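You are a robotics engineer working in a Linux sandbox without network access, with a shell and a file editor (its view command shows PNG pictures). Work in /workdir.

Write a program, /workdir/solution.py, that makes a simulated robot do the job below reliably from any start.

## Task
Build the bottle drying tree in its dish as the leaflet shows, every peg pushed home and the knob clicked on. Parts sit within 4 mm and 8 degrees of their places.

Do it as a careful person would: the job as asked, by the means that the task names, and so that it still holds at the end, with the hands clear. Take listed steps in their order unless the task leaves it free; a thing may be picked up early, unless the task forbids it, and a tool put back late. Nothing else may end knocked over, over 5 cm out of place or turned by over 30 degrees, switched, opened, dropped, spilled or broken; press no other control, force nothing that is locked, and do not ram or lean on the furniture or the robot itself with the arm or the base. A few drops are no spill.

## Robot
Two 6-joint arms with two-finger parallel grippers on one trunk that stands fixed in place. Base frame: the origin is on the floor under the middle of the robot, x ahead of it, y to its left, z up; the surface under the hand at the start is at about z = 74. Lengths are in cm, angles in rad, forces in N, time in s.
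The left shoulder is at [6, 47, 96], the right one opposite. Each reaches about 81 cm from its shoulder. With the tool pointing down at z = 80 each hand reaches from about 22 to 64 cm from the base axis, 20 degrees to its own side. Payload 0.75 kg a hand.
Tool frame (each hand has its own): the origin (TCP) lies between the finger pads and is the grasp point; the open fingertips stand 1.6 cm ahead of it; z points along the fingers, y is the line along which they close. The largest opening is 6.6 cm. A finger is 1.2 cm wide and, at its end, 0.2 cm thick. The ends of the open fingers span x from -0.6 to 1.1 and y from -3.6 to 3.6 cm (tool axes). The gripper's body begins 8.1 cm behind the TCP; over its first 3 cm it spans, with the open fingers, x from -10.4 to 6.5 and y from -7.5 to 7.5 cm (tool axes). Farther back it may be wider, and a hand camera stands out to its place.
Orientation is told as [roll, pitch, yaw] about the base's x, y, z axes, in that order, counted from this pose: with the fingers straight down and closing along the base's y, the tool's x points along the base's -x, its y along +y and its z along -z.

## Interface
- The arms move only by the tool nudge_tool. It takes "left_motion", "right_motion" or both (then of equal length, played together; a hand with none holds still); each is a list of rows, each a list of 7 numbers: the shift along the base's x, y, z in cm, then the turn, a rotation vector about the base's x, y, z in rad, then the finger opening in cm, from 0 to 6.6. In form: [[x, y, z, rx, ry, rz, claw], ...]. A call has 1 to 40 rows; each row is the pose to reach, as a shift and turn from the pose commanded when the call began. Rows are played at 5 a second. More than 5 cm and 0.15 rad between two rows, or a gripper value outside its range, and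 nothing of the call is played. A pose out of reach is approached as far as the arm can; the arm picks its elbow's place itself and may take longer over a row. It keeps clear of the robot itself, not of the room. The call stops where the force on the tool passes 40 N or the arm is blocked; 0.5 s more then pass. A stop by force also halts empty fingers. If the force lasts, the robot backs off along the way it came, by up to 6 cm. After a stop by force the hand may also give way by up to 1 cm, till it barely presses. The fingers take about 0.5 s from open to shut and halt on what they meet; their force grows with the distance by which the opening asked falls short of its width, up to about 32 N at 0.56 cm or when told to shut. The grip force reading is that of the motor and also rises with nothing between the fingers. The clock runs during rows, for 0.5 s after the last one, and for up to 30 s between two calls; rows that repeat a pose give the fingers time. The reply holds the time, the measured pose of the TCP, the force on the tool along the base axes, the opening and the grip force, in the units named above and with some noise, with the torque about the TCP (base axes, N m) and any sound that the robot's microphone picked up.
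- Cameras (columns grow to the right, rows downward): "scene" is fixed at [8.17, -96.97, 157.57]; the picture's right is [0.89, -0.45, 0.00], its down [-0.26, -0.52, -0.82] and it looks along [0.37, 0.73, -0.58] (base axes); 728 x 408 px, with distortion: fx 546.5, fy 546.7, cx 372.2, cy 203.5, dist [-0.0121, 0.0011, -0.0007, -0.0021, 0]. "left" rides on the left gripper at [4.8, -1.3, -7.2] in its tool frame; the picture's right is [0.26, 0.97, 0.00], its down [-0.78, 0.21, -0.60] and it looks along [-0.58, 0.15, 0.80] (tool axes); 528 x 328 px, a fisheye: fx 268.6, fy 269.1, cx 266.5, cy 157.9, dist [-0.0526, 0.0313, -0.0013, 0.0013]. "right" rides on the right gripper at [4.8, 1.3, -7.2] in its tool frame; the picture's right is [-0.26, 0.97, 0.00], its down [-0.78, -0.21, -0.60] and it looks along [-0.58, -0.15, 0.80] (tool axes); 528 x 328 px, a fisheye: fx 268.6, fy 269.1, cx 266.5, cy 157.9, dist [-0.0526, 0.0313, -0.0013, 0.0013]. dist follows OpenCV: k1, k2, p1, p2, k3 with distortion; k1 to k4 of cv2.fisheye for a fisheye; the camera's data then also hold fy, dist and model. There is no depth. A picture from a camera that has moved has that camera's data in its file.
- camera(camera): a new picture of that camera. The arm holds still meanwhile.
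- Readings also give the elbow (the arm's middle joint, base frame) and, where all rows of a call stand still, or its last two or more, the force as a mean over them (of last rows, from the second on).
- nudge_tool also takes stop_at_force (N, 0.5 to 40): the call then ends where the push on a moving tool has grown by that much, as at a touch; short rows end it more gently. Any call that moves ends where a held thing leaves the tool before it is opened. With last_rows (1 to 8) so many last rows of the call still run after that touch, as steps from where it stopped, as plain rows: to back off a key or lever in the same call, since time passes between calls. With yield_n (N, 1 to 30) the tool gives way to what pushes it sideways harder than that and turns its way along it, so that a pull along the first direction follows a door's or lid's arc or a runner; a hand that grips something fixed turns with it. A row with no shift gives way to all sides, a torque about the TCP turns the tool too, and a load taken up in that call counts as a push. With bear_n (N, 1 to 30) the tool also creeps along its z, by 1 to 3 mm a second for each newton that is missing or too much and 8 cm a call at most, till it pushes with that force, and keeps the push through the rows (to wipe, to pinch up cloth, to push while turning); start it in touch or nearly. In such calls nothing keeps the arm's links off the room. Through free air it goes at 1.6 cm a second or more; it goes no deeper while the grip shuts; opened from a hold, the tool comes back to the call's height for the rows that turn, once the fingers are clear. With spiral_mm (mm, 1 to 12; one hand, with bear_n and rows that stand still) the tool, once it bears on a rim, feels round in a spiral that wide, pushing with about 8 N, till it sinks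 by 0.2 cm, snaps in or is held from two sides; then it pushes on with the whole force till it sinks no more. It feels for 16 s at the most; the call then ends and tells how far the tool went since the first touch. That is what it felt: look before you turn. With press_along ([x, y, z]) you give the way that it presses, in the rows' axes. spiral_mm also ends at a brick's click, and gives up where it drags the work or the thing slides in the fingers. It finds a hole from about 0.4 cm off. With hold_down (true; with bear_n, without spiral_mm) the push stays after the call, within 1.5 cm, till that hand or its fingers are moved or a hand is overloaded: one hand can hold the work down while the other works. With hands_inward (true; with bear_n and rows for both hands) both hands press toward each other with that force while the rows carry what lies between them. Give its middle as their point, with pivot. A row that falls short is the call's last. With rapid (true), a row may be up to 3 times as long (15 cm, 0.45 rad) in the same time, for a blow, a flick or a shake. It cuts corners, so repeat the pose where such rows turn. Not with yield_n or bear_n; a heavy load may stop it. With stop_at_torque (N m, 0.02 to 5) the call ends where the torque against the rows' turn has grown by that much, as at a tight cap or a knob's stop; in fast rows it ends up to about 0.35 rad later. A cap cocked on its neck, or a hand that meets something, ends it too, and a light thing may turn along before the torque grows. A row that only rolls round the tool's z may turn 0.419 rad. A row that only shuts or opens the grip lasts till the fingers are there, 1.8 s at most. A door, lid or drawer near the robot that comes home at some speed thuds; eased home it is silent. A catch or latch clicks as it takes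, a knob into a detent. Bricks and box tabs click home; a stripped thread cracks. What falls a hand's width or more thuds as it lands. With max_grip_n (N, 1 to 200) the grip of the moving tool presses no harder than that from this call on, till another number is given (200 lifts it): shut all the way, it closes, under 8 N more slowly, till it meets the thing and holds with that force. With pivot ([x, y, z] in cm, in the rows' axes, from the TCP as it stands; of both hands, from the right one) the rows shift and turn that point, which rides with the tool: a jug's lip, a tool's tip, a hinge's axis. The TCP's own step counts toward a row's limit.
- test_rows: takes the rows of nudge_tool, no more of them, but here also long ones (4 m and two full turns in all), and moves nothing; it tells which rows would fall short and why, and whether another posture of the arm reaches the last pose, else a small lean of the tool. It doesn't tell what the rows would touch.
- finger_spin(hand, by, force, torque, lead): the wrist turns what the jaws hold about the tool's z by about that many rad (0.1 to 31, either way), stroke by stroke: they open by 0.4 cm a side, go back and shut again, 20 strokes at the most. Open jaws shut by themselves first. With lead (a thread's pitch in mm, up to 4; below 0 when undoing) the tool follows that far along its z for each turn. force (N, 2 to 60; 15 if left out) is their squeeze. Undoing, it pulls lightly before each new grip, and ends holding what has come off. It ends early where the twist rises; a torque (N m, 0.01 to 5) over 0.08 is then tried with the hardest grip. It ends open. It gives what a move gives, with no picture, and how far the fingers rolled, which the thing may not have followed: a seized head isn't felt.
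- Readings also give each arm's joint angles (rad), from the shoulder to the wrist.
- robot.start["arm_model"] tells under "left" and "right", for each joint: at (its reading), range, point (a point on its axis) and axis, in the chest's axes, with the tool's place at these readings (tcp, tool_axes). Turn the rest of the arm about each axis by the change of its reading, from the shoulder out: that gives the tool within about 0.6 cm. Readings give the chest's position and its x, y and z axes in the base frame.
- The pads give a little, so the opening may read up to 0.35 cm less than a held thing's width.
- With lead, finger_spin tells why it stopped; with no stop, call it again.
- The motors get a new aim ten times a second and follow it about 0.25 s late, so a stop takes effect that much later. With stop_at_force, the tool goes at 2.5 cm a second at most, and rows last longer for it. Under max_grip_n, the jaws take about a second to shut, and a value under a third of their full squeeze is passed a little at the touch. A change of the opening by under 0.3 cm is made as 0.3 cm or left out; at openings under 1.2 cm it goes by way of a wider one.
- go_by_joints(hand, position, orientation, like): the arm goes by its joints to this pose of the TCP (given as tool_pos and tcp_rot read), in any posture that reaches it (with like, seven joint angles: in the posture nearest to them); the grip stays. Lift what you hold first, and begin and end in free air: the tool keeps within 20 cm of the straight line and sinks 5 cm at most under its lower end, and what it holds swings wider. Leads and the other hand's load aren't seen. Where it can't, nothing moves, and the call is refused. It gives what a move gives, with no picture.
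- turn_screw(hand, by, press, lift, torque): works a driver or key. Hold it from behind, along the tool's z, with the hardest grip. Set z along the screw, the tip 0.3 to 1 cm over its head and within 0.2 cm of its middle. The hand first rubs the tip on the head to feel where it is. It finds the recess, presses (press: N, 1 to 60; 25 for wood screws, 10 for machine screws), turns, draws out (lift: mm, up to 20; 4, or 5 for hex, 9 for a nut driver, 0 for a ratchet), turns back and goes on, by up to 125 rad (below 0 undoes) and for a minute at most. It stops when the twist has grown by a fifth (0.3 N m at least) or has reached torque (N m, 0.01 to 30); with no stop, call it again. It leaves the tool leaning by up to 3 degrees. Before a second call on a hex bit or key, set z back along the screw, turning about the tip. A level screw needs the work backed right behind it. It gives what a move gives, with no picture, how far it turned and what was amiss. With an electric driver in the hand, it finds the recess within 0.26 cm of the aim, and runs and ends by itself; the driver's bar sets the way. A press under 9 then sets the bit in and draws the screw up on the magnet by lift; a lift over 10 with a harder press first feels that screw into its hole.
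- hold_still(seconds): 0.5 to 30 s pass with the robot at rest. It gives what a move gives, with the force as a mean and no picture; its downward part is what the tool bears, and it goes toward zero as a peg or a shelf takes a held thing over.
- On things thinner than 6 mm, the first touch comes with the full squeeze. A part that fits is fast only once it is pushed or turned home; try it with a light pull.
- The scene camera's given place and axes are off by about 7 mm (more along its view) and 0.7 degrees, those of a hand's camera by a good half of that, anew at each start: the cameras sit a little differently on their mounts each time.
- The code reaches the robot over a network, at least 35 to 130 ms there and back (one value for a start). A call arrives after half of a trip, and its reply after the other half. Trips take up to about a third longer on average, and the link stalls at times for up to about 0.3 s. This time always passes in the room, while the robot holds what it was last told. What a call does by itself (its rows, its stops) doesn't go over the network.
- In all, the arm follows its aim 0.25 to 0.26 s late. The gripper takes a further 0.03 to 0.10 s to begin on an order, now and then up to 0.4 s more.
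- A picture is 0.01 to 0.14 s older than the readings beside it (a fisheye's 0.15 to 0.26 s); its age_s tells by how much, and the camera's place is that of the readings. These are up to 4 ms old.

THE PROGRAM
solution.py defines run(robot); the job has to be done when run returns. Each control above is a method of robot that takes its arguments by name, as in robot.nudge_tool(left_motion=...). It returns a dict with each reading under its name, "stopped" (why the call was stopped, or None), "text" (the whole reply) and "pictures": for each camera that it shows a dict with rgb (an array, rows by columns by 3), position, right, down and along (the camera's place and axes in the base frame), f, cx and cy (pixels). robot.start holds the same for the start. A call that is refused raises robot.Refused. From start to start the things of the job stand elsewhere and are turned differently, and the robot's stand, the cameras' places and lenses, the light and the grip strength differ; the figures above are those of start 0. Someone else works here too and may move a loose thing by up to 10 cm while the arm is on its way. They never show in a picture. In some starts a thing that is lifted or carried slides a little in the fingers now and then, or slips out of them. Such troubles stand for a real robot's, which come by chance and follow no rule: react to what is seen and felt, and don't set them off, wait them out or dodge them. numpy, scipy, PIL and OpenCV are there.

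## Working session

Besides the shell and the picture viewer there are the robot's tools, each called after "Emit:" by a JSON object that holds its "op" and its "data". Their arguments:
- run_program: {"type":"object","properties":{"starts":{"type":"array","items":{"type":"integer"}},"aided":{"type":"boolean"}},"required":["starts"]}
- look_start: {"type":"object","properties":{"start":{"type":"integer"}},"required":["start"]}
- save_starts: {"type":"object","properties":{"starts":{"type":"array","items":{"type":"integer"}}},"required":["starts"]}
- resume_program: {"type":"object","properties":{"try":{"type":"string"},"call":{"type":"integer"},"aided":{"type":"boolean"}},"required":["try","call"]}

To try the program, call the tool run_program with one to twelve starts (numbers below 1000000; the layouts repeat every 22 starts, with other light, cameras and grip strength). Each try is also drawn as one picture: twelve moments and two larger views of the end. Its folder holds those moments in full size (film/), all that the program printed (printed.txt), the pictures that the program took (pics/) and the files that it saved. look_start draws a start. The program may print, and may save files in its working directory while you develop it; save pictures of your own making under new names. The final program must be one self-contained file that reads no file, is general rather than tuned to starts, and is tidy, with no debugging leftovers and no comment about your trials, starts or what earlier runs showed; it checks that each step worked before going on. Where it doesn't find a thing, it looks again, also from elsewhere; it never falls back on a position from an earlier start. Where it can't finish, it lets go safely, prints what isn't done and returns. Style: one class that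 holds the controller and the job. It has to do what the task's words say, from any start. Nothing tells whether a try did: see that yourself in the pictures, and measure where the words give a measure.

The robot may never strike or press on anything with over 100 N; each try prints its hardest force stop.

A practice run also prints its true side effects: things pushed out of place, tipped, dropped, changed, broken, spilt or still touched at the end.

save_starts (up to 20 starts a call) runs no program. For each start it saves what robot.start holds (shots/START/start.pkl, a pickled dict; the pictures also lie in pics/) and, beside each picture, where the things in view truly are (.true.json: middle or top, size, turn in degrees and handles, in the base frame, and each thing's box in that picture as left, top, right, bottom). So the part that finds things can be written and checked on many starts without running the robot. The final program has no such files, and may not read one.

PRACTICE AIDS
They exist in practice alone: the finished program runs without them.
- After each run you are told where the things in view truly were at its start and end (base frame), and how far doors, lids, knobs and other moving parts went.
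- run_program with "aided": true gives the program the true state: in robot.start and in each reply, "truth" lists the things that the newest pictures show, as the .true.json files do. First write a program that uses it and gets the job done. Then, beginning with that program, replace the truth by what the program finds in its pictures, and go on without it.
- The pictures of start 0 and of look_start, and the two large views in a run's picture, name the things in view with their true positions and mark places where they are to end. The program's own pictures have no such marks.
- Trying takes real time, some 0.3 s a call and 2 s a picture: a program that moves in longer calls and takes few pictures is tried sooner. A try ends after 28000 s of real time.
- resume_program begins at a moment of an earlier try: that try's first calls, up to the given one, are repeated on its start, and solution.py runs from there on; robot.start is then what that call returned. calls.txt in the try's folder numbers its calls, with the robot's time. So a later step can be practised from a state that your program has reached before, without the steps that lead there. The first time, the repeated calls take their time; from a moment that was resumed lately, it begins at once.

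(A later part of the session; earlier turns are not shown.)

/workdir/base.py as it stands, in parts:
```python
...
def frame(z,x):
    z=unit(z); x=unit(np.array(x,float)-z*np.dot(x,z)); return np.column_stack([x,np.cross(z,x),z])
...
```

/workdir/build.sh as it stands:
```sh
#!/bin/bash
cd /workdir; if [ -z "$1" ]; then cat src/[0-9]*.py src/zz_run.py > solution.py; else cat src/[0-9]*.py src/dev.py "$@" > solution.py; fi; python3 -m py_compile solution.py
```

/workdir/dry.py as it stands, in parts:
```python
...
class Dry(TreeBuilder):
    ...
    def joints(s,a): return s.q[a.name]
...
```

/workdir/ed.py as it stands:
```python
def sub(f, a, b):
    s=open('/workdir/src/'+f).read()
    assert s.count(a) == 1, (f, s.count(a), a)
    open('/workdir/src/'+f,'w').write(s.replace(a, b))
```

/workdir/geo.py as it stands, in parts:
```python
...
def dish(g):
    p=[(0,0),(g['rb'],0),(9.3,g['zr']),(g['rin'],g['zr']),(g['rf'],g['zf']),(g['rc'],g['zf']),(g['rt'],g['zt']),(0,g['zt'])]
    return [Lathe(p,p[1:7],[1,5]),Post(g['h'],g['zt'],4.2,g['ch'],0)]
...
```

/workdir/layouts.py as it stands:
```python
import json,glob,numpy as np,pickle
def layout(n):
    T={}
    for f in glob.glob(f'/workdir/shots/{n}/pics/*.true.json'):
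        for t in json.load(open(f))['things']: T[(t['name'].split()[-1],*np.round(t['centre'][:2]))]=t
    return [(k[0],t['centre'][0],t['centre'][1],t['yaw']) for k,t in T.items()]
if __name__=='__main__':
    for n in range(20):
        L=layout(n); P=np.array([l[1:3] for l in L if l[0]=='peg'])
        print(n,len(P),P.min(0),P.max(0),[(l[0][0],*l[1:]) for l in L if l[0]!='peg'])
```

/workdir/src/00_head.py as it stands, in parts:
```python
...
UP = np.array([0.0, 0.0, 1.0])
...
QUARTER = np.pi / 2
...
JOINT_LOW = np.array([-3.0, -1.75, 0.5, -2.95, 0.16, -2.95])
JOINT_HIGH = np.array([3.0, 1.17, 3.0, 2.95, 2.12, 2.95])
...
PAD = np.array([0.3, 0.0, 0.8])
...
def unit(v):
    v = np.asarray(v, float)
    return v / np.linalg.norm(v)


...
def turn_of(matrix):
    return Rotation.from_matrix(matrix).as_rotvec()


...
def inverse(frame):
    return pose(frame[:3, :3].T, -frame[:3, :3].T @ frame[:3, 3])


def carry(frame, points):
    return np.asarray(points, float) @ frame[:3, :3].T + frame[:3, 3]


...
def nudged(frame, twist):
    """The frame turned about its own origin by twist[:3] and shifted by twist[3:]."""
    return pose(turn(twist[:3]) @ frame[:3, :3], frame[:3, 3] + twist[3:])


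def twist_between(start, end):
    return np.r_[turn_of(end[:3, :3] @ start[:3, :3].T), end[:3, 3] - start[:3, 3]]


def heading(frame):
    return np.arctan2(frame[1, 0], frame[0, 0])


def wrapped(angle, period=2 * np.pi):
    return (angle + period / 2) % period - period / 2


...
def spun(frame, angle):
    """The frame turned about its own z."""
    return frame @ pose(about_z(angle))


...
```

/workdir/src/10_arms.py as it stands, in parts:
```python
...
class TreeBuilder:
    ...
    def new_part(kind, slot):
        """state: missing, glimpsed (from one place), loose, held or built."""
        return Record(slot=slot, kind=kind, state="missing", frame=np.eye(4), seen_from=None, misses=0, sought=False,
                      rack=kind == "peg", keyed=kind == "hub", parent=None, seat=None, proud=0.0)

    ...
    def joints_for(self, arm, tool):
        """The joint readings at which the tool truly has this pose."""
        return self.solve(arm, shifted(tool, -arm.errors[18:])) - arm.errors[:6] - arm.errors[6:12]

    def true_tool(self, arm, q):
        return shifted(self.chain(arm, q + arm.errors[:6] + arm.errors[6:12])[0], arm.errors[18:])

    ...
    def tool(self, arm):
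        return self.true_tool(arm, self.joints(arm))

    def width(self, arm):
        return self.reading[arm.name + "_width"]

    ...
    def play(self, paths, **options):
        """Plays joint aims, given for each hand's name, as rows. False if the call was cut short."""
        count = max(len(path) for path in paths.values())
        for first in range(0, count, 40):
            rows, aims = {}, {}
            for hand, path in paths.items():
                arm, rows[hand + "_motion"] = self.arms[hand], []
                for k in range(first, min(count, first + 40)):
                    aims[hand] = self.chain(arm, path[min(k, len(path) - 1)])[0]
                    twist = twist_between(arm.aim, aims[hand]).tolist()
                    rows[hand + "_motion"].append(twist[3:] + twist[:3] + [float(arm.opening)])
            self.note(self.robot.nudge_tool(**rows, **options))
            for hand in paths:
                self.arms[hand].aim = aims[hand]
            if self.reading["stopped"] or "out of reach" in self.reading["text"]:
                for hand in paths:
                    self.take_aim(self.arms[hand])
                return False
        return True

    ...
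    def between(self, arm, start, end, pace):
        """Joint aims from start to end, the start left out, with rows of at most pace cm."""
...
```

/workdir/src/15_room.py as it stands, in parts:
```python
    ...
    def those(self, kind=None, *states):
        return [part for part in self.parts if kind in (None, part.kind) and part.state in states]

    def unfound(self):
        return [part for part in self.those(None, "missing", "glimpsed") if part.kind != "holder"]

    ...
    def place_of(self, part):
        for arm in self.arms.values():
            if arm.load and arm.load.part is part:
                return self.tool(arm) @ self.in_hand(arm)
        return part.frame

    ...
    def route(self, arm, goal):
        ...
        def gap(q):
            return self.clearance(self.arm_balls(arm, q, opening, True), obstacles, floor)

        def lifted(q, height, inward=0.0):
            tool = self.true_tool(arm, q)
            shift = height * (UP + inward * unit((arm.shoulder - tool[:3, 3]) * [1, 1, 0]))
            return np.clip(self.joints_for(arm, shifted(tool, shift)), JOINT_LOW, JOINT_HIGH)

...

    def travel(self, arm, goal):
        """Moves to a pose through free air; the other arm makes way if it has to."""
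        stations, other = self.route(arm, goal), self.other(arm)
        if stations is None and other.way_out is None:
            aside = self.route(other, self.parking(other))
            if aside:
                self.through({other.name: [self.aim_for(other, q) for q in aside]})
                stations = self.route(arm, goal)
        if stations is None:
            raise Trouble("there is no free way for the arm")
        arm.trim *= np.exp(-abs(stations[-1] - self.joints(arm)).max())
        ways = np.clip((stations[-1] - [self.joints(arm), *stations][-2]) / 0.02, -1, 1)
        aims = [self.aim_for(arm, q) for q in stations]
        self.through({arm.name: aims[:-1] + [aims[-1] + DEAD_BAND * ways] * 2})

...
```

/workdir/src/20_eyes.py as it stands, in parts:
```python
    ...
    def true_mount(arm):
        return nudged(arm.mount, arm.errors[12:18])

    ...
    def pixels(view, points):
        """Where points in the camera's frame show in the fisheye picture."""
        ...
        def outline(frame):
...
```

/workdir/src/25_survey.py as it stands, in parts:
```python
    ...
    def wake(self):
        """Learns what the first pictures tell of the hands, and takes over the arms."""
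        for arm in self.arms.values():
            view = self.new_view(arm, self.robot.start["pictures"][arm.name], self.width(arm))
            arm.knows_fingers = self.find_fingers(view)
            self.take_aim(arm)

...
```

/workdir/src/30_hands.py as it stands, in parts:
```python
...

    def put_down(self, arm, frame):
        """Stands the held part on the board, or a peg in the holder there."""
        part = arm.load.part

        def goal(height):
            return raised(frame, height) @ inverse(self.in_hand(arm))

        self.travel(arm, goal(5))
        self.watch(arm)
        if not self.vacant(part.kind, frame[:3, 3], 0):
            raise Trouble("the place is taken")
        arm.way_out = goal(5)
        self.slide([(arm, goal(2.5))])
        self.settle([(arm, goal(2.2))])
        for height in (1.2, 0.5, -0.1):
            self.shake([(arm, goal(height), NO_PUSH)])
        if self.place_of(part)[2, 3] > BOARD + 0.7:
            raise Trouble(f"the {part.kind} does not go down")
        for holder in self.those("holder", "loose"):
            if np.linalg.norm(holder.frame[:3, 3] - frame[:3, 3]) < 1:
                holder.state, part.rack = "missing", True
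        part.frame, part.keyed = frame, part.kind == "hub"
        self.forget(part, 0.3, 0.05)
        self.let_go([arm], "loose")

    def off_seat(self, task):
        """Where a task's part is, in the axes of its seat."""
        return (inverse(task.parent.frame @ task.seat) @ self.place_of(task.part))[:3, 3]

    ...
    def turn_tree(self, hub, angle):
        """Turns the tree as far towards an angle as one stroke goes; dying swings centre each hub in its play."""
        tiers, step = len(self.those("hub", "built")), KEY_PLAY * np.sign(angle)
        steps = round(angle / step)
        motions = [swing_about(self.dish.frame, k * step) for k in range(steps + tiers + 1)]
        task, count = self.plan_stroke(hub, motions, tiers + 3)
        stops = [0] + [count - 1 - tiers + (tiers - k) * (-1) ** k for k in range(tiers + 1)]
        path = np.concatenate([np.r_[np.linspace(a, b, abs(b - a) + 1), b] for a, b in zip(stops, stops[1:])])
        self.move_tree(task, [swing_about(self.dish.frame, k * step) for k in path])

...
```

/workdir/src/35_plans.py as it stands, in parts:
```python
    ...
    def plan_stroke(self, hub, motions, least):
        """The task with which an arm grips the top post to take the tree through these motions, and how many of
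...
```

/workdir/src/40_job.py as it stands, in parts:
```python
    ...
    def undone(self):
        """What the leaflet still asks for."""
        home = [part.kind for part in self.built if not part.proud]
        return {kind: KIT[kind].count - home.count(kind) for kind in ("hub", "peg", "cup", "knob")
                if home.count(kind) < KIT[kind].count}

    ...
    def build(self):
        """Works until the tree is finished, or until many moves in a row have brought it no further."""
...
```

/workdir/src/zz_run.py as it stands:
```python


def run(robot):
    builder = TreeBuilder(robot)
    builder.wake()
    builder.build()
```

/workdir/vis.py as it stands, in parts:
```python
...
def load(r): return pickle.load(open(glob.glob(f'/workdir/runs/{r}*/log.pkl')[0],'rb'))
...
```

```bash
cd /workdir && python3 - <<'EOF'
from ed import sub
sub('30_hands.py','''        task, count = self.plan_stroke(hub, motions, tiers + 3)
        stops = [0] + [count - 1 - tiers + (tiers - k) * (-1) ** k for k in range(tiers + 1)]
''','''        task, count = self.plan_stroke(hub, motions, 3)
        stops = [0] + ([count - 1] if count < len(motions) else [steps + (tiers - k) * (-1) ** k for k in range(tiers + 1)])
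''')
s=open('src/15_room.py').read()
a=s.index('        def lifted('); b=s.index('    def travel(')
s=s[:a]+'''        def moved(q, twist):
            return np.clip(self.joints_for(arm, nudged(self.true_tool(arm, q), twist)), JOINT_LOW, JOINT_HIGH)

        def lifted(q, height):
            inward = unit((arm.shoulder - self.true_tool(arm, q)[:3, 3]) * [1, 1, 0])
            return moved(q, np.r_[0, 0, 0, height * (UP + 0.3 * inward)])

        start, end = self.joints(arm), self.joints_for(arm, goal)
        ends = [(self.true_tool(arm, q)[:3, 3], gap(q) - 0.3) for q in (start, end)]

        def free(q, margin):
            place = self.true_tool(arm, q)[:3, 3]
            return gap(q) > min([margin] + [least + margin / 12 * np.linalg.norm(place - point) for point, least in ends])

        def passable(stations, margin):
            return all(free(q, margin) for a, b in zip(stations, stations[1:]) for q in self.between(arm, a, b, 1.5))

        detours = [[]] + [[lifted((start + end) / 2, height)] for height in (5, 10)]
        detours += [[lifted(start, a), lifted(end, b)]
                    for a, b in ((4, 4), (10, 4), (4, 10), (10, 10), (16, 5), (5, 16), (18, 18))]
        for detour in detours:
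            if passable([start, *detour, end], 1.8):
                return [*detour, end]
        chance, paths = np.random.default_rng(0), ([[start]], [[end]])
        for k in range(600):
            own, theirs, margin = paths[k % 2], paths[1 - k % 2], max(1.8 - k / 300, 0.6)
            path = own[chance.integers(len(own))]
            path = path + [moved(path[-1], chance.normal([0, 0, 0, -1, 0, 3], [0.12] * 3 + [3] * 3))]
            if passable(path[-2:], margin):
                own.append(path)
                rest = theirs[chance.integers(len(theirs))]
                if passable([path[-1], rest[-1]], margin):
                    return (path + rest[::-1])[::1 - 2 * (k % 2)][1:]
        return None

'''+s[b:]
open('src/15_room.py','w').write(s)
EOF
export OMP_NUM_THREADS=1; (timeout 550 python3 dry.py 100 0 2 4 3 5 7 8 9 10 6 13 > /tmp/a.txt 2>&1 &) ; timeout 550 python3 dry.py 0 11 16 4;  timeout 550 python3 dry.py 100 1 11 12 14 15 16 17 18 19; sleep 5; cat /tmp/a.txt
```

```text
11 [('d', 57, -1), ('h', 61, 18), ('h', 62, -18), ('h', 50, 20), ('c', 41, -1), ('k', 44, -23)] The drying tree is built.
   take Lh/0.6 c1.6 D[-2.5  0.1] [1.2] T32/80 T6/48 T43/43 [1.1] take Rh/0.8 c1.7 T-34/-35 [0.8] T-32/-81 T-6/-49 T-6/-44 T-37/-38 [0.7] take Lh/1.0 c0.7 T34/34 [0.5] T23/90 T6/67 T6/61 T6/56 T6/50 T43/44 [0.5] T-23/-89 T-6/-66 T-9/-60 T-6/-52 T-46/-46 take Rc/1.0 c1.9 key 223 take Rk/0.8 c0.8 | rows 5659 pics 165 14s
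16 [('d', 52, -11), ('h', 56, 6), ('h', 57, -32), ('h', 46, 5), ('c', 36, -18), ('k', 39, -33)] The drying tree is built.
   take Rh/0.8 c4.9 D[-3.2  1.5] [0.9] T-69/-70 [0.7] take Rh/0.5 c0.8 [1.1] T-46/-46 [0.3] take Rh/0.4 c0.2 [0.8] T89/115 [0.8] T26/26 take Rc/0.5 c0.3 key 223 take Rk/0.5 c0.5 | rows 3828 pics 117 9s
4 [('d', 37, 9), ('h', 42, 26), ('h', 42, -8), ('h', 23, 25), ('c', 27, -10), ('k', 24, 3)] The drying tree is built.
   take Rh/0.5 c0.5 D[0. 0.] [0.2] T-89/-90 [0.2] take Lh/0.0 c0.0 [0.5] T123/124 [0.4] take Lh/0.0 c0.0 T-34/-34 [0.2] T80/80 [0.3] T-80/-80 take Lc/0.5 c0.4 key 205 take Lk/0.0 c0.9 | rows 3984 pics 117 13s
1 [('d', 52, 10), ('h', 56, 27), ('h', 56, -8), ('h', 36, 15), ('c', 37, 29), ('k', 45, -14)] The drying tree is built.
   take Rh/0.8 c4.8 D[-2.5 -3.5] [0.7] T80/81 [0.5] take Lh/0.4 c0.3 T-43/-44 [0.3] T-52/-91 T-40/-40 [0.3] take Lh/0.5 c0.3 T46/45 [0.3] T72/90 [0.9] T-63/-63 take Lc/0.6 c0.4 key 223 take Rk/1.0 c1.1 | rows 4250 pics 126 10s
11 [('d', 57, -1), ('h', 61, 18), ('h', 62, -18), ('h', 50, 20), ('c', 41, -10), ('k', 50, 12)] The drying tree is built.
   take Lh/0.6 c1.6 D[-4.  -1.5] [1.0] T-46/-90 T-43/-44 [1.0] take Rh/0.6 c1.2 T43/44 [0.5] T43/91 T49/48 [0.6] take Lh/1.0 c1.7 T-46/-46 [0.4] T-40/-80 T-40/-40 [0.5] T26/80 T54/54 take Rc/0.8 c1.6 key 223 take Lk/1.0 c0.8 | rows 4677 pics 135 11s
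12 [('d', 42, 1), ('h', 38, 21), ('h', 25, -16), ('h', 25, 2), ('c', 26, 17), ('k', 31, -21)] The drying tree is built.
   take Rh/0.4 c0.2 D[0. 0.] [0.2] T89/89 [0.2] take Lh/0.4 c0.2 T-54/-55 [0.2] T-72/-70 [0.2] take Lh/0.5 c0.3 [1.0] T-34/-34 [0.3] T72/72 take Lc/0.5 c0.4 key 219 take Rk/0.5 c0.6 | rows 3849 pics 117 10s
14 [('d', 42, -4), ('h', 46, 13), ('h', 46, -22), ('h', 36, 15), ('c', 34, -24), ('k', 23, 0)] The drying tree is built.
   take Lh/0.5 c0.4 D[0. 0.] [0.2] T89/90 [0.2] take Lh/0.6 c0.4 [1.1] T-123/-124 [0.3] take Rh/0.4 c0.2 T34/34 [0.2] T-69/-70 [0.3] T69/69 take Rc/0.5 c0.3 key 217 take Rk/0.4 c0.7 | rows 3909 pics 117 11s
15 [('d', 51, -1), ('h', 66, 23), ('h', 62, -18), ('h', 41, 13), ('c', 40, -18), ('k', 46, -23)] The drying tree is built.
   take Lh/0.5 c0.9 D[-3.6 -2.3] [0.4] T-57/-73 [1.3] take Rh/0.5 c0.4 [0.7] T83/109 [0.9] take Lh/0.8 c0.5 [0.4] T60/61 [0.4] T-46/-86 T-40/-40 take Rc/0.6 c0.4 key 223 take Rk/0.5 c0.6 | rows 3904 pics 120 7s
16 [('d', 52, -11), ('h', 56, 6), ('h', 56, -32), ('h', 46, 5), ('c', 36, 6), ('k', 39, -7)] The drying tree is built.
   take Rh/0.8 c4.9 D[-1.3  2.2] [1.1] T-69/-70 [0.9] take Lh/1.0 c2.3 [1.2] T-46/-46 [0.4] take Rh/0.5 c0.3 [1.0] T83/125 T40/42 [0.3] take Rc/0.5 c0.5 key 223 take Rk/0.5 c0.5 | rows 3879 pics 117 10s
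17 [('d', 47, -11), ('h', 44, 10), ('h', 52, -28), ('h', 35, -2), ('c', 32, -23), ('k', 34, -17)] The drying tree is built.
   take Lh/0.8 c1.2 D[0. 0.] [0.8] T-69/-70 [0.6] take Rh/0.2 c0.1 [1.0] T-37/-36 [0.3] take Rh/0.2 c0.2 [0.7] T92/116 [0.6] take Rc/0.4 c0.2 key 228 take Rk/0.4 c0.4 | rows 3481 pics 111 9s
18 [('d', 52, -10), ('h', 51, 8), ('h', 56, -28), ('h', 42, 6), ('c', 46, -23), ('k', 39, -31)] The drying tree is built.
   take Lh/0.8 c4.2 D[-2.9  3.2] [0.8] T-80/-79 [0.5] take Rh/0.5 c0.5 T46/46 [0.3] T92/90 [0.2] take Rh/0.5 c0.3 T-46/-46 [0.3] T-77/-90 [0.6] T66/66 take Rc/0.6 c0.4 key 223 take Rk/0.5 c0.5 | rows 4146 pics 123 10s
19 [('d', 47, 3), ('h', 60, 22), ('h', 61, -16), ('h', 51, 22), ('c', 46, -12), ('k', 40, 34)] The drying tree is built.
   take Rh/0.6 c0.7 D[0. 0.] [0.5] T49/70 T20/21 [0.3] take Lh/0.5 c0.3 T-43/-44 [0.2] T-54/-71 [1.1] take Lh/0.5 c0.3 [0.4] T74/89 [1.0] T-46/-46 take Rc/0.8 c1.0 key 223 take Lk/0.6 c0.6 | rows 4046 pics 120 9s
0 [('d', 50, -4), ('h', 56, 17), ('h', 56, -22), ('h', 37, 10), ('c', 37, -26), ('k', 47, -19)] The drying tree is built.
   take Lh/0.6 c1.3 D[-2.5  0.1] [0.3] T77/78 [0.3] take Lh/0.8 c0.6 T-43/-44 [0.2] T-63/-81 [0.9] take Rh/0.5 c0.4 [0.5] T-63/-63 [0.3] T54/92 T37/37 take Rc/0.6 c0.4 key 223 take Rk/0.5 c0.5 | rows 4046 pics 123 9s
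2 [('d', 57, 5), ('h', 51, 27), ('h', 40, -14), ('h', 41, 22), ('c', 43, 1), ('k', 46, -5)] The drying tree is built.
   take Lh/0.6 c1.7 D[-1.7  1.9] [1.5] T54/71 [2.8] take Lh/0.5 c0.3 [1.0] T-49/-98 T-49/-50 [0.9] take Lh/0.8 c0.5 T34/34 [0.7] T57/90 T32/32 [0.7] T-26/-80 T-54/-54 take Lc/0.8 c0.8 key 223 take Lk/0.8 c1.3 | rows 4397 pics 129 10s
4 [('d', 37, 9), ('h', 42, 26), ('h', 42, -8), ('h', 23, 25), ('c', 32, -15), ('k', 20, 11)] The drying tree is built.
   take Rh/0.5 c0.5 D[0. 0.] [0.2] T-89/-90 [0.2] take Lh/0.0 c0.0 [0.5] T123/124 [0.4] take Lh/0.0 c0.0 T-34/-34 [0.2] T80/80 [0.3] T-80/-80 take Rc/0.8 c0.7 key 209 take Lk/0.2 c1.3 | rows 3912 pics 117 11s
3 [('d', 51, 2), ('h', 54, 18), ('h', 56, -15), ('h', 39, 10), ('c', 36, -10), ('k', 33, 12)] The drying tree is built.
   take Rh/0.5 c1.2 D[0. 0.] [0.6] T52/80 T29/28 [0.7] take Lh/0.6 c0.5 T-34/-35 [0.4] T-49/-91 T-43/-42 [0.3] take Lh/0.8 c0.6 T46/46 [0.3] T43/80 T37/37 [0.3] T-34/-80 T-46/-46 take Lc/0.8 c1.4 key 223 take Lk/0.6 c0.7 | rows 4573 pics 132 12s
5 [('d', 47, 0), ('h', 51, 22), ('h', 52, -17), ('h', 32, 17), ('c', 29, 8), ('k', 35, -7)] The drying tree is built.
   take Rh/0.5 c0.4 D[-1.3  2.2] [0.2] T63/80 [1.3] take Lh/0.4 c0.2 [0.5] T-83/-98 [1.0] take Lh/0.5 c0.3 [0.2] T-60/-60 [0.2] T46/80 T34/34 take Lc/0.6 c0.4 key 223 take Rk/0.8 c0.7 | rows 3906 pics 120 8s
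7 [('d', 54, 5), ('h', 54, 25), ('h', 47, -14), ('h', 47, 26), ('c', 39, 2), ('k', 38, 14)] The drying tree is built.
   take Rh/0.8 c1.3 D[-2.3  1.1] [1.1] T52/71 [1.3] take Lh/0.5 c0.3 [0.8] T-72/-116 T-43/-44 [0.5] take Lh/0.6 c0.4 T43/44 [0.3] T69/91 [0.7] T-49/-49 take Lc/0.6 c0.6 key 223 take Lk/0.6 c0.6 | rows 4092 pics 123 10s
8 [('d', 47, -9), ('h', 51, 9), ('h', 31, -24), ('h', 29, 1), ('c', 34, -9), ('k', 33, -3)] The drying tree is built.
   take Lh/0.6 c2.1 D[0. 0.] [0.7] T-80/-81 [0.4] take Rh/0.2 c0.2 T54/54 [0.2] T80/80 [0.3] take Rh/0.4 c0.2 T-46/-45 [0.2] T-80/-80 [0.2] T72/72 take Rc/0.5 c0.3 key 223 take Rk/0.4 c0.4 | rows 4037 pics 120 11s
9 [('d', 55, -10), ('h', 56, 8), ('h', 52, -29), ('h', 34, 4), ('c', 40, -17), ('k', 36, -9)] The drying tree is built.
   take Rh/0.4 c0.3 D[-3.4  2.6] [1.0] T-80/-80 [0.8] take Rh/0.5 c0.3 T46/45 [0.4] T89/89 [0.4] take Lh/0.5 c0.4 PUTDOWN [37.  10.5] take Rh/0.6 c0.6 T-46/-44 [0.3] T-72/-89 [0.9] T63/63 take Rc/0.6 c0.4 key 223 take Rk/0.5 c0.6 | rows 4303 pics 126 10s
10 [('d', 48, -4), ('h', 52, 17), ('h', 31, -5), ('h', 30, 16), ('c', 35, -14), ('k', 40, 6)] The drying tree is built.
   take Lh/0.5 c0.7 D[0. 0.] [0.3] T-63/-81 [1.2] take Lh/0.6 c0.4 [0.7] T77/107 [1.0] take Rh/0.5 c0.3 [0.2] T43/75 [0.9] T-57/-57 take Rc/0.6 c0.6 key 223 take Lk/1.0 c0.9 | rows 3733 pics 114 9s
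6 [('d', 43, -12), ('h', 40, 4), ('h', 43, -30), ('h', 26, -4), ('c', 27, -14), ('k', 32, -29)] The drying tree is built.
   take Rh/0.5 c0.3 D[-0.8  2.4] [0.3] T-80/-80 [0.3] take Rh/0.0 c0.0 T46/45 [0.2] T80/79 [0.2] take Rh/0.0 c0.1 [0.6] T34/34 [0.3] T-80/-80 take Rc/0.2 c0.1 key 210 take Rk/0.2 c0.2 | rows 3977 pics 120 11s
13 [('d', 37, -1), ('h', 40, 15), ('h', 42, -18), ('h', 32, 21), ('c', 28, -17), ('k', 21, 4)] The drying tree is built.
   take Lh/0.2 c0.1 D[0. 0.] [0.3] T-89/-90 [0.3] take Lh/0.4 c0.2 [0.9] T43/44 [0.2] take Rh/0.4 c0.2 [0.7] [0.9] T46/46 take Rc/0.4 c0.2 key 214 take Lk/1.0 c2.3 | rows 3575 pics 111 9s
```

```bash
cd /workdir && cat > src/dev.py <<'EOF'


import pickle,os,time,traceback
np.set_printoptions(precision=2,suppress=True,linewidth=200)
RESUME=None
MAXSTEPS=999
class Done(BaseException): pass
class Spy:
    def __init__(s,robot):
        s.r=robot; s.start=robot.start; s.Refused=robot.Refused; s.n=0; s.truth=robot.start.get('truth'); s.log=[]
    def __getattr__(s,k):
        f=getattr(s.r,k)
        def g(**kw):
            o=f(**kw); s.n+=1; s.truth=o.get('truth',s.truth)
            if k=='camera': s.log.append((s.n,k,kw,o))
            return o
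        return g
def F(v,d=2): return '('+' '.join('%.*f'%(d,x) for x in v)+')'
def nm(p): return p.kind+str((p.slot-42)//6)
class Dev(TreeBuilder):
    def __init__(s,robot):
        s.robot=Spy(robot); s.steps=0; s.nstep=0
        os.makedirs('ov',exist_ok=True); os.makedirs('st',exist_ok=True); s.out=open('dev.txt','w'); s.det=open('det.txt','w'); s.t0=time.time()
        if RESUME:
            s.robot.n,d=pickle.load(open(RESUME,'rb')); super().__init__(s.robot); s.__dict__.update(d); s.nstep-=1
        else: super().__init__(s.robot); s.wake()
    def say(s,*a):
        for f in (s.out,s.det): print('[%d]'%s.robot.n,*a,file=f,flush=True)
    def detail(s,*a): print('[%d]  '%s.robot.n,*a,file=s.det,flush=True)
    def note(s,reply):
        super().note(reply)
        if reply['stopped'] or reply.get('heard'): s.say('  !!',reply['stopped'],reply.get('heard'))
        if 'out of reach' in reply['text']: s.say('  !! reach',reply['text'][:300])
    def checkpoint(s,name):
        d={k:v for k,v in s.__dict__.items() if k not in('robot','out','det','lastfit','t0','steps')}
        pickle.dump((s.robot.n,d),open(f'st/{name}.pkl','wb'))
    def step(s):
        s.nstep+=1; s.checkpoint('%d'%s.robot.n); s.steps+=1
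        if s.steps>MAXSTEPS: raise Done()
        s.detail('STEP t=%.0f real %.0f'%(s.reading['t'],time.time()-s.t0)); s.n0=s.robot.n
        super().step()
    def attempt(s,f,*a):
        try: f(*a)
        except (Trouble,s.robot.Refused) as e: s.say('TROUBLE',e,'/'.join(dict.fromkeys(x.name for x in traceback.extract_tb(e.__traceback__)[1:])))
    def new_view(s,arm,picture,width):
        v=super().new_view(arm,picture,width); v.n=s.robot.n; v.big=cv2.resize(picture['rgb'],None,fx=2,fy=2,interpolation=cv2.INTER_CUBIC); v.txt=[]; return v
    def mark(s,v,places,c):
        for p in places: cv2.circle(v.big,(int(p[0]*2+1),int(p[1]*2+1)),1,c,-1)
    def save(s,v): cv2.imwrite('ov/%04d.jpg'%v.n,v.big[::-1,::-1,::-1])
    def align(s,*a,**k):
        s.lastfit=super().align(*a,**k); return s.lastfit
    def true_of(s,p):
        T=[t for t in s.robot.truth or [] if t['name'].split()[-1]==p.kind]
        if not T: return ''
        c=carry(s.place_of(p),UP*{'dish':2.1,'hub':3.5,'peg':4.1,'cup':2.4,'knob':1.8}[p.kind]); t=min(T,key=lambda t:np.linalg.norm(c-t['centre']))
        if np.linalg.norm(c-t['centre'])>4: return 'T?'
        return 'T'+F(c-t['centre'],1)+('y%.0f'%np.degrees(wrapped(heading(s.place_of(p))-np.radians(t['yaw']),QUARTER)) if p.keyed else '')+('t%d'%t['tilt'] if t['tilt'] and p.kind!='peg' else '')
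    def track(s,v,p):
        old=p.frame; s.lastfit=None; ok=super().track(v,p); f=s.lastfit
        if f is not None and f.count>=30:
            s.mark(v,f.places,(0,255,0) if ok else (255,128,0))
            if not ok or p.kind!='peg' or f.surprise>12: v.txt.append('%s%s n%d sh%.2f su%.0f d%.2f %s'%('' if ok else 'X',nm(p),f.count,f.share,f.surprise,np.linalg.norm(p.frame[:3,3]-old[:3,3]),s.true_of(p) if ok else ''))
        return ok
    def track_load(s,v):
        l=v.arm.load; old=l.frame; ok=super().track_load(v); f=s.lastfit; m=s.true_mount(v.arm); tw=twist_between(m@old,m@l.frame)
        if f is not None: s.mark(v,f.places,(0,255,255) if ok else (255,0,0)); v.txt.append('LOAD%s n%d sh%.2f su%.0f %s%s'%('' if ok else 'X',f.count,f.share,f.surprise,F(tw[:3]*57,0),F(tw[3:])))
        if not ok or np.linalg.norm(carry(m@l.frame@inverse(m@old),PAD)-PAD)>.3 or np.linalg.norm(tw[:3])>.07: s.say('  load',v.arm.name,nm(l.part),v.txt[-1:] )
        return ok
    def try_place(s,v,p,place):
        s.lastfit=None; super().try_place(v,p,place); f=s.lastfit; ok=p.state=='glimpsed'
        if f is not None: s.mark(v,f.places,(255,255,0) if ok else (255,0,255)); v.txt.append('%s%s%s n%d sh%.2f su%.0f'%('+' if ok else '-',nm(p),F(place[:2],0),f.count,f.share,f.surprise))
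    def watch(s,a):
        before=[p.state for p in s.parts]; v=super().watch(a); s.save(v); s.detail('see',a.name[0],' | '.join(v.txt))
        for p,b in zip(s.parts,before):
            if p.state=='missing' and b!='missing': s.say('  gone',nm(p),b,F(p.frame[:2,3],0))
        return v
    def find_fingers(s,v):
        ok=super().find_fingers(v); s.detail('fingers',v.arm.name,ok,v.arm.errors[15:18]); return ok
    def key_spin(s,v,frame,outline):
        r=super().key_spin(v,frame,outline); s.say('  key',v.arm.name,r and '%.0f'%np.degrees(r))
        if r is not None: f=spun(frame,r); s.mark(v,s.pixels(v,carry(f,outline(f)[0])),(255,0,255))
        s.save(v); return r
    def search(s):
        super().search(); s.say('search: unfound',[nm(p) for p in s.unfound()],' '.join(nm(p)+F(p.frame[:2,3],0) for p in s.those(None,'loose') if p.kind not in('peg','holder')))
    def take(s,T):
        s.detail('take',*['%s %s lean %.2f'%(t.arm.name,nm(t.part),np.arccos(min(1,-t.hold[2,2]))) for t in T]); super().take(T)
    def note_load(s,t):
        miss=twist_between(inverse(t.hold),inverse(s.tool(t.arm))@t.part.frame); c=carry(inverse(s.tool(t.arm))@t.part.frame@t.hold,PAD)-PAD
        (s.say if np.linalg.norm(c)>.3 else s.detail)('  got',t.arm.name[0],nm(t.part),'off',F(c),F(miss[:3]*57,0),'w',s.width(t.arm)); super().note_load(t)
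    def shake(s,moves,*a,**k):
        super().shake(moves,*a,**k)
        if getattr(s,'pressing',None): s.pressing[1].append('%.0fN '%np.linalg.norm(moves[0][2])+''.join(F(s.off_seat(t)) for t in s.pressing[0]))
    def press(s,T,trial):
        s.pressing=(T,['from '+''.join(F(s.off_seat(t)) for t in T)]); r=None
        try: r=super().press(T,trial); return r
        finally:
            L=s.pressing[1]; s.pressing=None; s.detail('press','\n      '.join(L)); s.say('  press',nm(T[0].part),r,L[0],'->',L[-1],'=',*['%.2f'%s.off_seat(t)[2] for t in T if t.arm.load])
    def assemble(s,T):
        s.say('assemble@%d'%s.n0,*['%s %s c%.1f'%(t.arm.name[0],nm(t.part),t.cost) for t in T],'t=%.0f'%s.reading['t']); super().assemble(T)
    def check_seat(s,a,p):
        super().check_seat(a,p); r=inverse(p.parent.frame@p.seat)@p.frame
        (s.say if p.proud or p.kind!='peg' else s.detail)('  seat',nm(p),F(r[:3,3]),F(turn_of(r[:3,:3])*57,0),s.true_of(p),'PROUD' if p.proud else '')
    def move_tree(s,t,M):
        n=s.n0; super().move_tree(t,M); s.say('move@%d'%n,t.arm.name[0],'lean %.1f'%np.arccos(min(1,-t.hold[2,2])),'by %.0f'%np.degrees(heading(M[-1])),'turned %.0f'%np.degrees(s.turned),F(s.dish.frame[:2,3],1),s.true_of(t.part),s.tree())
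    def tree(s):
        T=sorted([t for t in s.robot.truth or [] if t['name'].split()[-1] in('hub','dish') and np.linalg.norm(np.subtract(t['centre'][:2],s.dish.frame[:2,3]))<4],key=lambda t:t['centre'][2])
        return 'true yaws '+' '.join('%d%s'%(t['yaw'],'/t%d'%t['tilt'] if t['tilt'] else '') for t in T) if T else ''
    def put_down(s,a,f): s.say('put_down',nm(a.load.part),F(f[:2,3],0)); super().put_down(a,f)
    def lose(s,a): s.say('  LOST',nm(a.load.part),F(s.tool(a)[:3,3],0)); super().lose(a)
def job(s): s.build()
def run(robot):
    s=Dev(robot)
    try: job(s)
    except Done: pass
    except Exception: s.say(traceback.format_exc()); print(traceback.format_exc())
    s.say('END t=%.0f real %.0f'%(s.reading['t'],time.time()-s.t0),s.undone())
    pickle.dump(s.robot.log,open('log.pkl','wb'))
EOF
echo 'MAXSTEPS=9' > x.py; ./build.sh x.py
```

```text
(no output)
```

Emit:
{"op": "run_program", "data": {"starts": [13,2,5,17], "aided": true}}

```text
start 13: the program ran to its end; ended at 112 s after 70 calls; force stops 0; side effects: tree hub3 is still touched; picture: runs/019_start13/film.png
truly, at the start (base frame, cm): bottle tree dish middle [37.0, -1.0, 77.1], turned -90.0 degrees; bottle tree hub middle [39.6, 15.2, 78.5], turned -114.0 degrees; bottle peg middle [26.0, 27.5, 79.1], turned -90.0 degrees; bottle peg middle [34.5, 27.5, 79.1], turned -90.0 degrees; bottle peg middle [43.0, 27.5, 79.1], turned -90.0 degrees; bottle peg middle [26.0, 33.5, 79.1], turned -90.0 degrees; bottle tree hub middle [41.5, -18.5, 78.5], turned -90.0 degrees; bottle peg middle [34.5, 33.5, 79.1], turned -90.0 degrees; bottle peg middle [43.0, 33.5, 79.1], turned -90.0 degrees; bottle peg middle [26.0, -29.5, 79.1], turned -90.0 degrees; bottle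 peg middle [34.5, -29.5, 79.1], turned -90.0 degrees; bottle tree hub middle [23.4, 18.9, 78.5], turned 15.0 degrees; bottle peg middle [43.0, -29.5, 79.1], turned -90.0 degrees; bottle peg middle [26.0, -35.5, 79.1], turned -90.0 degrees; bottle peg middle [34.5, -35.5, 79.1], turned -90.0 degrees; bottle peg middle [43.0, -35.5, 79.1], turned -90.0 degrees
truly, at the end (base frame, cm): bottle tree dish middle [37.0, -1.0, 77.1], turned -90.0 degrees; bottle tree hub middle [39.6, 15.2, 78.5], turned -114.0 degrees; bottle peg middle [26.0, 27.5, 79.1], turned -90.0 degrees; bottle peg middle [34.5, 27.5, 79.1], turned -90.0 degrees; bottle peg middle [43.0, 27.5, 79.1], turned -90.0 degrees; bottle peg middle [26.0, 33.5, 79.1], turned -90.0 degrees; bottle tree hub middle [41.5, -18.5, 78.5], turned -90.0 degrees; bottle peg middle [34.5, 33.5, 79.1], turned -90.0 degrees; bottle peg middle [43.0, 33.5, 79.1], turned -90.0 degrees; bottle peg middle [26.0, -29.5, 79.1], turned -90.0 degrees; bottle peg middle [34.5, -29.5, 79.1], turned -90.0 degrees; bottle tree hub middle [34.3, 2.8, 90.0], turned -76.0 degrees; bottle peg middle [43.0, -29.5, 79.1], turned -90.0 degrees; bottle peg middle [26.0, -35.5, 79.1], turned -90.0 degrees; bottle peg middle [34.5, -35.5, 79.1], turned -90.0 degrees; bottle peg middle [43.0, -35.5, 79.1], turned -90.0 degrees

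start 2: the program ran to its end; ended at 349 s after 190 calls; force stops 0; side effects: none; picture: runs/019_start2/film.png
truly, at the start (base frame, cm): bottle tree dish middle [57.1, 4.7, 77.1], turned -91.0 degrees; bottle tree hub middle [59.9, 24.5, 78.5], turned 95.0 degrees; bottle peg middle [46.4, 33.3, 79.1], turned -91.0 degrees; bottle peg middle [54.9, 33.2, 79.1], turned -91.0 degrees; bottle peg middle [63.4, 33.2, 79.1], turned -91.0 degrees; bottle peg middle [46.5, 39.3, 79.1], turned -91.0 degrees; bottle tree hub middle [40.1, -14.1, 78.5], turned -17.0 degrees; bottle peg middle [55.0, 39.2, 79.1], turned -91.0 degrees; bottle peg middle [63.5, 39.2, 79.1], turned -91.0 degrees; bottle peg middle [45.8, -23.7, 79.1], turned -91.0 degrees; bottle peg middle [54.3, -23.8, 79.1], turned -91.0 degrees; bottle tree hub middle [41.4, 22.5, 78.5], turned 115.0 degrees; bottle peg middle [62.8, -23.8, 79.1], turned -91.0 degrees; bottle peg middle [45.8, -29.7, 79.1], turned -91.0 degrees; bottle peg middle [54.3, -29.8, 79.1], turned -91.0 degrees; bottle peg middle [62.8, -29.8, 79.1], turned -91.0 degrees
truly, at the end (base frame, cm): bottle tree dish middle [54.1, 5.5, 77.1], turned -88.0 degrees; bottle tree hub middle [60.0, 24.5, 78.5], turned 95.0 degrees; bottle peg middle [51.0, 11.8, 77.4], turned 38.0 degrees; bottle peg middle [54.9, 33.2, 79.1], turned -91.0 degrees; bottle peg middle [63.4, 33.2, 79.1], turned -91.0 degrees; bottle peg middle [46.5, 39.3, 79.1], turned -91.0 degrees; bottle tree hub middle [54.1, 5.5, 81.1], turned 2.0 degrees; bottle peg middle [55.0, 39.2, 79.1], turned -91.0 degrees; bottle peg middle [63.5, 39.2, 79.1], turned -91.0 degrees; bottle peg middle [54.2, 0.9, 82.6], turned 25.0 degrees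; bottle peg middle [54.3, -23.8, 79.1], turned -91.0 degrees; bottle tree hub middle [41.4, 22.5, 78.5], turned 115.0 degrees; bottle peg middle [62.8, -23.8, 79.1], turned -91.0 degrees; bottle peg middle [45.8, -29.7, 79.1], turned -91.0 degrees; bottle peg middle [54.3, -29.8, 79.1], turned -91.0 degrees; bottle peg middle [62.8, -29.8, 79.1], turned -91.0 degrees

start 5: the program ran to its end; ended at 171 s after 123 calls; force stops 0; side effects: tree hub2 is still touched; picture: runs/019_start5/film.png
truly, at the start (base frame, cm): bottle tree dish middle [47.3, 0.3, 77.1], turned -90.0 degrees; bottle tree hub middle [51.2, 22.4, 78.5], turned -1.0 degrees; bottle peg middle [36.2, 28.8, 79.1], turned -90.0 degrees; bottle peg middle [44.7, 28.8, 79.1], turned -90.0 degrees; bottle peg middle [53.2, 28.9, 79.1], turned -90.0 degrees; bottle peg middle [36.2, 34.8, 79.1], turned -90.0 degrees; bottle tree hub middle [51.8, -17.1, 78.5], turned -90.0 degrees; bottle peg middle [44.7, 34.8, 79.1], turned -90.0 degrees; bottle peg middle [53.2, 34.9, 79.1], turned -90.0 degrees; bottle peg middle [36.3, -28.2, 79.1], turned -90.0 degrees; bottle peg middle [44.8, -28.2, 79.1], turned -90.0 degrees; bottle tree hub middle [31.5, 17.1, 78.5], turned -41.0 degrees; bottle peg middle [53.3, -28.1, 79.1], turned -90.0 degrees; bottle peg middle [36.3, -34.2, 79.1], turned -90.0 degrees; bottle peg middle [44.8, -34.2, 79.1], turned -90.0 degrees; bottle peg middle [53.3, -34.1, 79.1], turned -90.0 degrees
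truly, at the end (base frame, cm): bottle tree dish middle [47.3, 0.3, 77.1], turned -90.0 degrees; bottle tree hub middle [51.2, 22.4, 78.5], turned -1.0 degrees; bottle peg middle [36.2, 28.8, 79.1], turned -90.0 degrees; bottle peg middle [44.7, 28.8, 79.1], turned -90.0 degrees; bottle peg middle [53.2, 28.9, 79.1], turned -90.0 degrees; bottle peg middle [36.2, 34.8, 79.1], turned -90.0 degrees; bottle tree hub middle [47.9, 0.4, 85.5], turned -91.0 degrees; bottle peg middle [44.7, 34.8, 79.1], turned -90.0 degrees; bottle peg middle [53.2, 34.9, 79.1], turned -90.0 degrees; bottle peg middle [36.3, -28.2, 79.1], turned -90.0 degrees; bottle peg middle [44.8, -28.2, 79.1], turned -90.0 degrees; bottle tree hub middle [31.5, 17.1, 78.5], turned -41.0 degrees; bottle peg middle [53.3, -28.1, 79.1], turned -90.0 degrees; bottle peg middle [36.3, -34.2, 79.1], turned -90.0 degrees; bottle peg middle [44.8, -34.2, 79.1], turned -90.0 degrees; bottle peg middle [53.3, -34.1, 79.1], turned -90.0 degrees

start 17: the program ran to its end; ended at 146 s after 143 calls; force stops 0; side effects: tree hub1 is still touched; picture: runs/019_start17/film.png
truly, at the start (base frame, cm): bottle tree dish middle [47.0, -11.0, 77.1], turned -90.0 degrees; bottle tree hub middle [44.5, 9.8, 78.5], turned 36.0 degrees; bottle peg middle [36.0, 17.5, 79.1], turned -90.0 degrees; bottle peg middle [44.5, 17.5, 79.1], turned -90.0 degrees; bottle peg middle [53.0, 17.5, 79.1], turned -90.0 degrees; bottle peg middle [36.0, 23.5, 79.1], turned -90.0 degrees; bottle tree hub middle [51.5, -28.5, 78.5], turned -90.0 degrees; bottle peg middle [44.5, 23.5, 79.1], turned -90.0 degrees; bottle peg middle [53.0, 23.5, 79.1], turned -90.0 degrees; bottle peg middle [36.0,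 -39.5, 79.1], turned -90.0 degrees; bottle peg middle [44.5, -39.5, 79.1], turned -90.0 degrees; bottle tree hub middle [30.6, 3.3, 78.5], turned 48.0 degrees; bottle peg middle [53.0, -39.5, 79.1], turned -90.0 degrees; bottle peg middle [36.0, -45.5, 79.1], turned -90.0 degrees; bottle peg middle [44.5, -45.5, 79.1], turned -90.0 degrees; bottle peg middle [53.0, -45.5, 79.1], turned -90.0 degrees
truly, at the end (base frame, cm): bottle tree dish middle [47.0, -11.0, 77.1], turned -90.0 degrees; bottle tree hub middle [51.4, -7.1, 86.3], turned 4.0 degrees; bottle peg middle [36.0, 17.5, 79.1], turned -90.0 degrees; bottle peg middle [44.5, 17.5, 79.1], turned -90.0 degrees; bottle peg middle [36.0, 23.5, 79.1], turned -90.0 degrees; bottle tree hub middle [51.5, -28.5, 78.5], turned -90.0 degrees; bottle peg middle [44.5, 23.5, 79.1], turned -90.0 degrees; bottle peg middle [36.0, -39.5, 79.1], turned -90.0 degrees; bottle peg middle [44.5, -39.5, 79.1], turned -90.0 degrees; bottle tree hub middle [30.6, 3.3, 78.5], turned 48.0 degrees; bottle peg middle [53.0, -39.5, 79.1], turned -90.0 degrees; bottle peg middle [36.0, -45.5, 79.1], turned -90.0 degrees; bottle peg middle [44.5, -45.5, 79.1], turned -90.0 degrees; bottle peg middle [53.0, -45.5, 79.1], turned -90.0 degrees; teal stopper cup middle [39.8, -26.6, 77.4], turned -128.0 degrees; carrying knob middle [33.8, -10.6, 76.7], turned 135.0 degrees
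```

```bash
cd /workdir; ls; wc -l src/*; ls runs | tail -12
```

```text
__pycache__
an1.py
base.py
build.sh
cal1.py
cal2.py
cal3.py
cal4.pkl
cal4.py
cal5.py
cal6.py
cal7.py
cal8.py
cal9.py
dry.py
e1.py
e2.py
e3.py
ed.py
geo.py
kin.py
layouts.py
old
ov.py
pics
runs
shots
solution.py
src
start0
t1.py
v
vis.py
x.py
x1.py
x2.py
x3.py
x4.py
x5.py
x6.py
x7.py
x8.py
x9.py
xl.py
  316 src/00_head.py
  228 src/10_arms.py
  148 src/15_room.py
  347 src/20_eyes.py
  183 src/25_survey.py
  251 src/30_hands.py
  129 src/35_plans.py
  125 src/40_job.py
  117 src/dev.py
    6 src/zz_run.py
 1850 total
016_start13
017_start13
018_start0
018_start1
018_start2
018_start3
018_start4
018_start5
019_start13
019_start17
019_start2
019_start5
```

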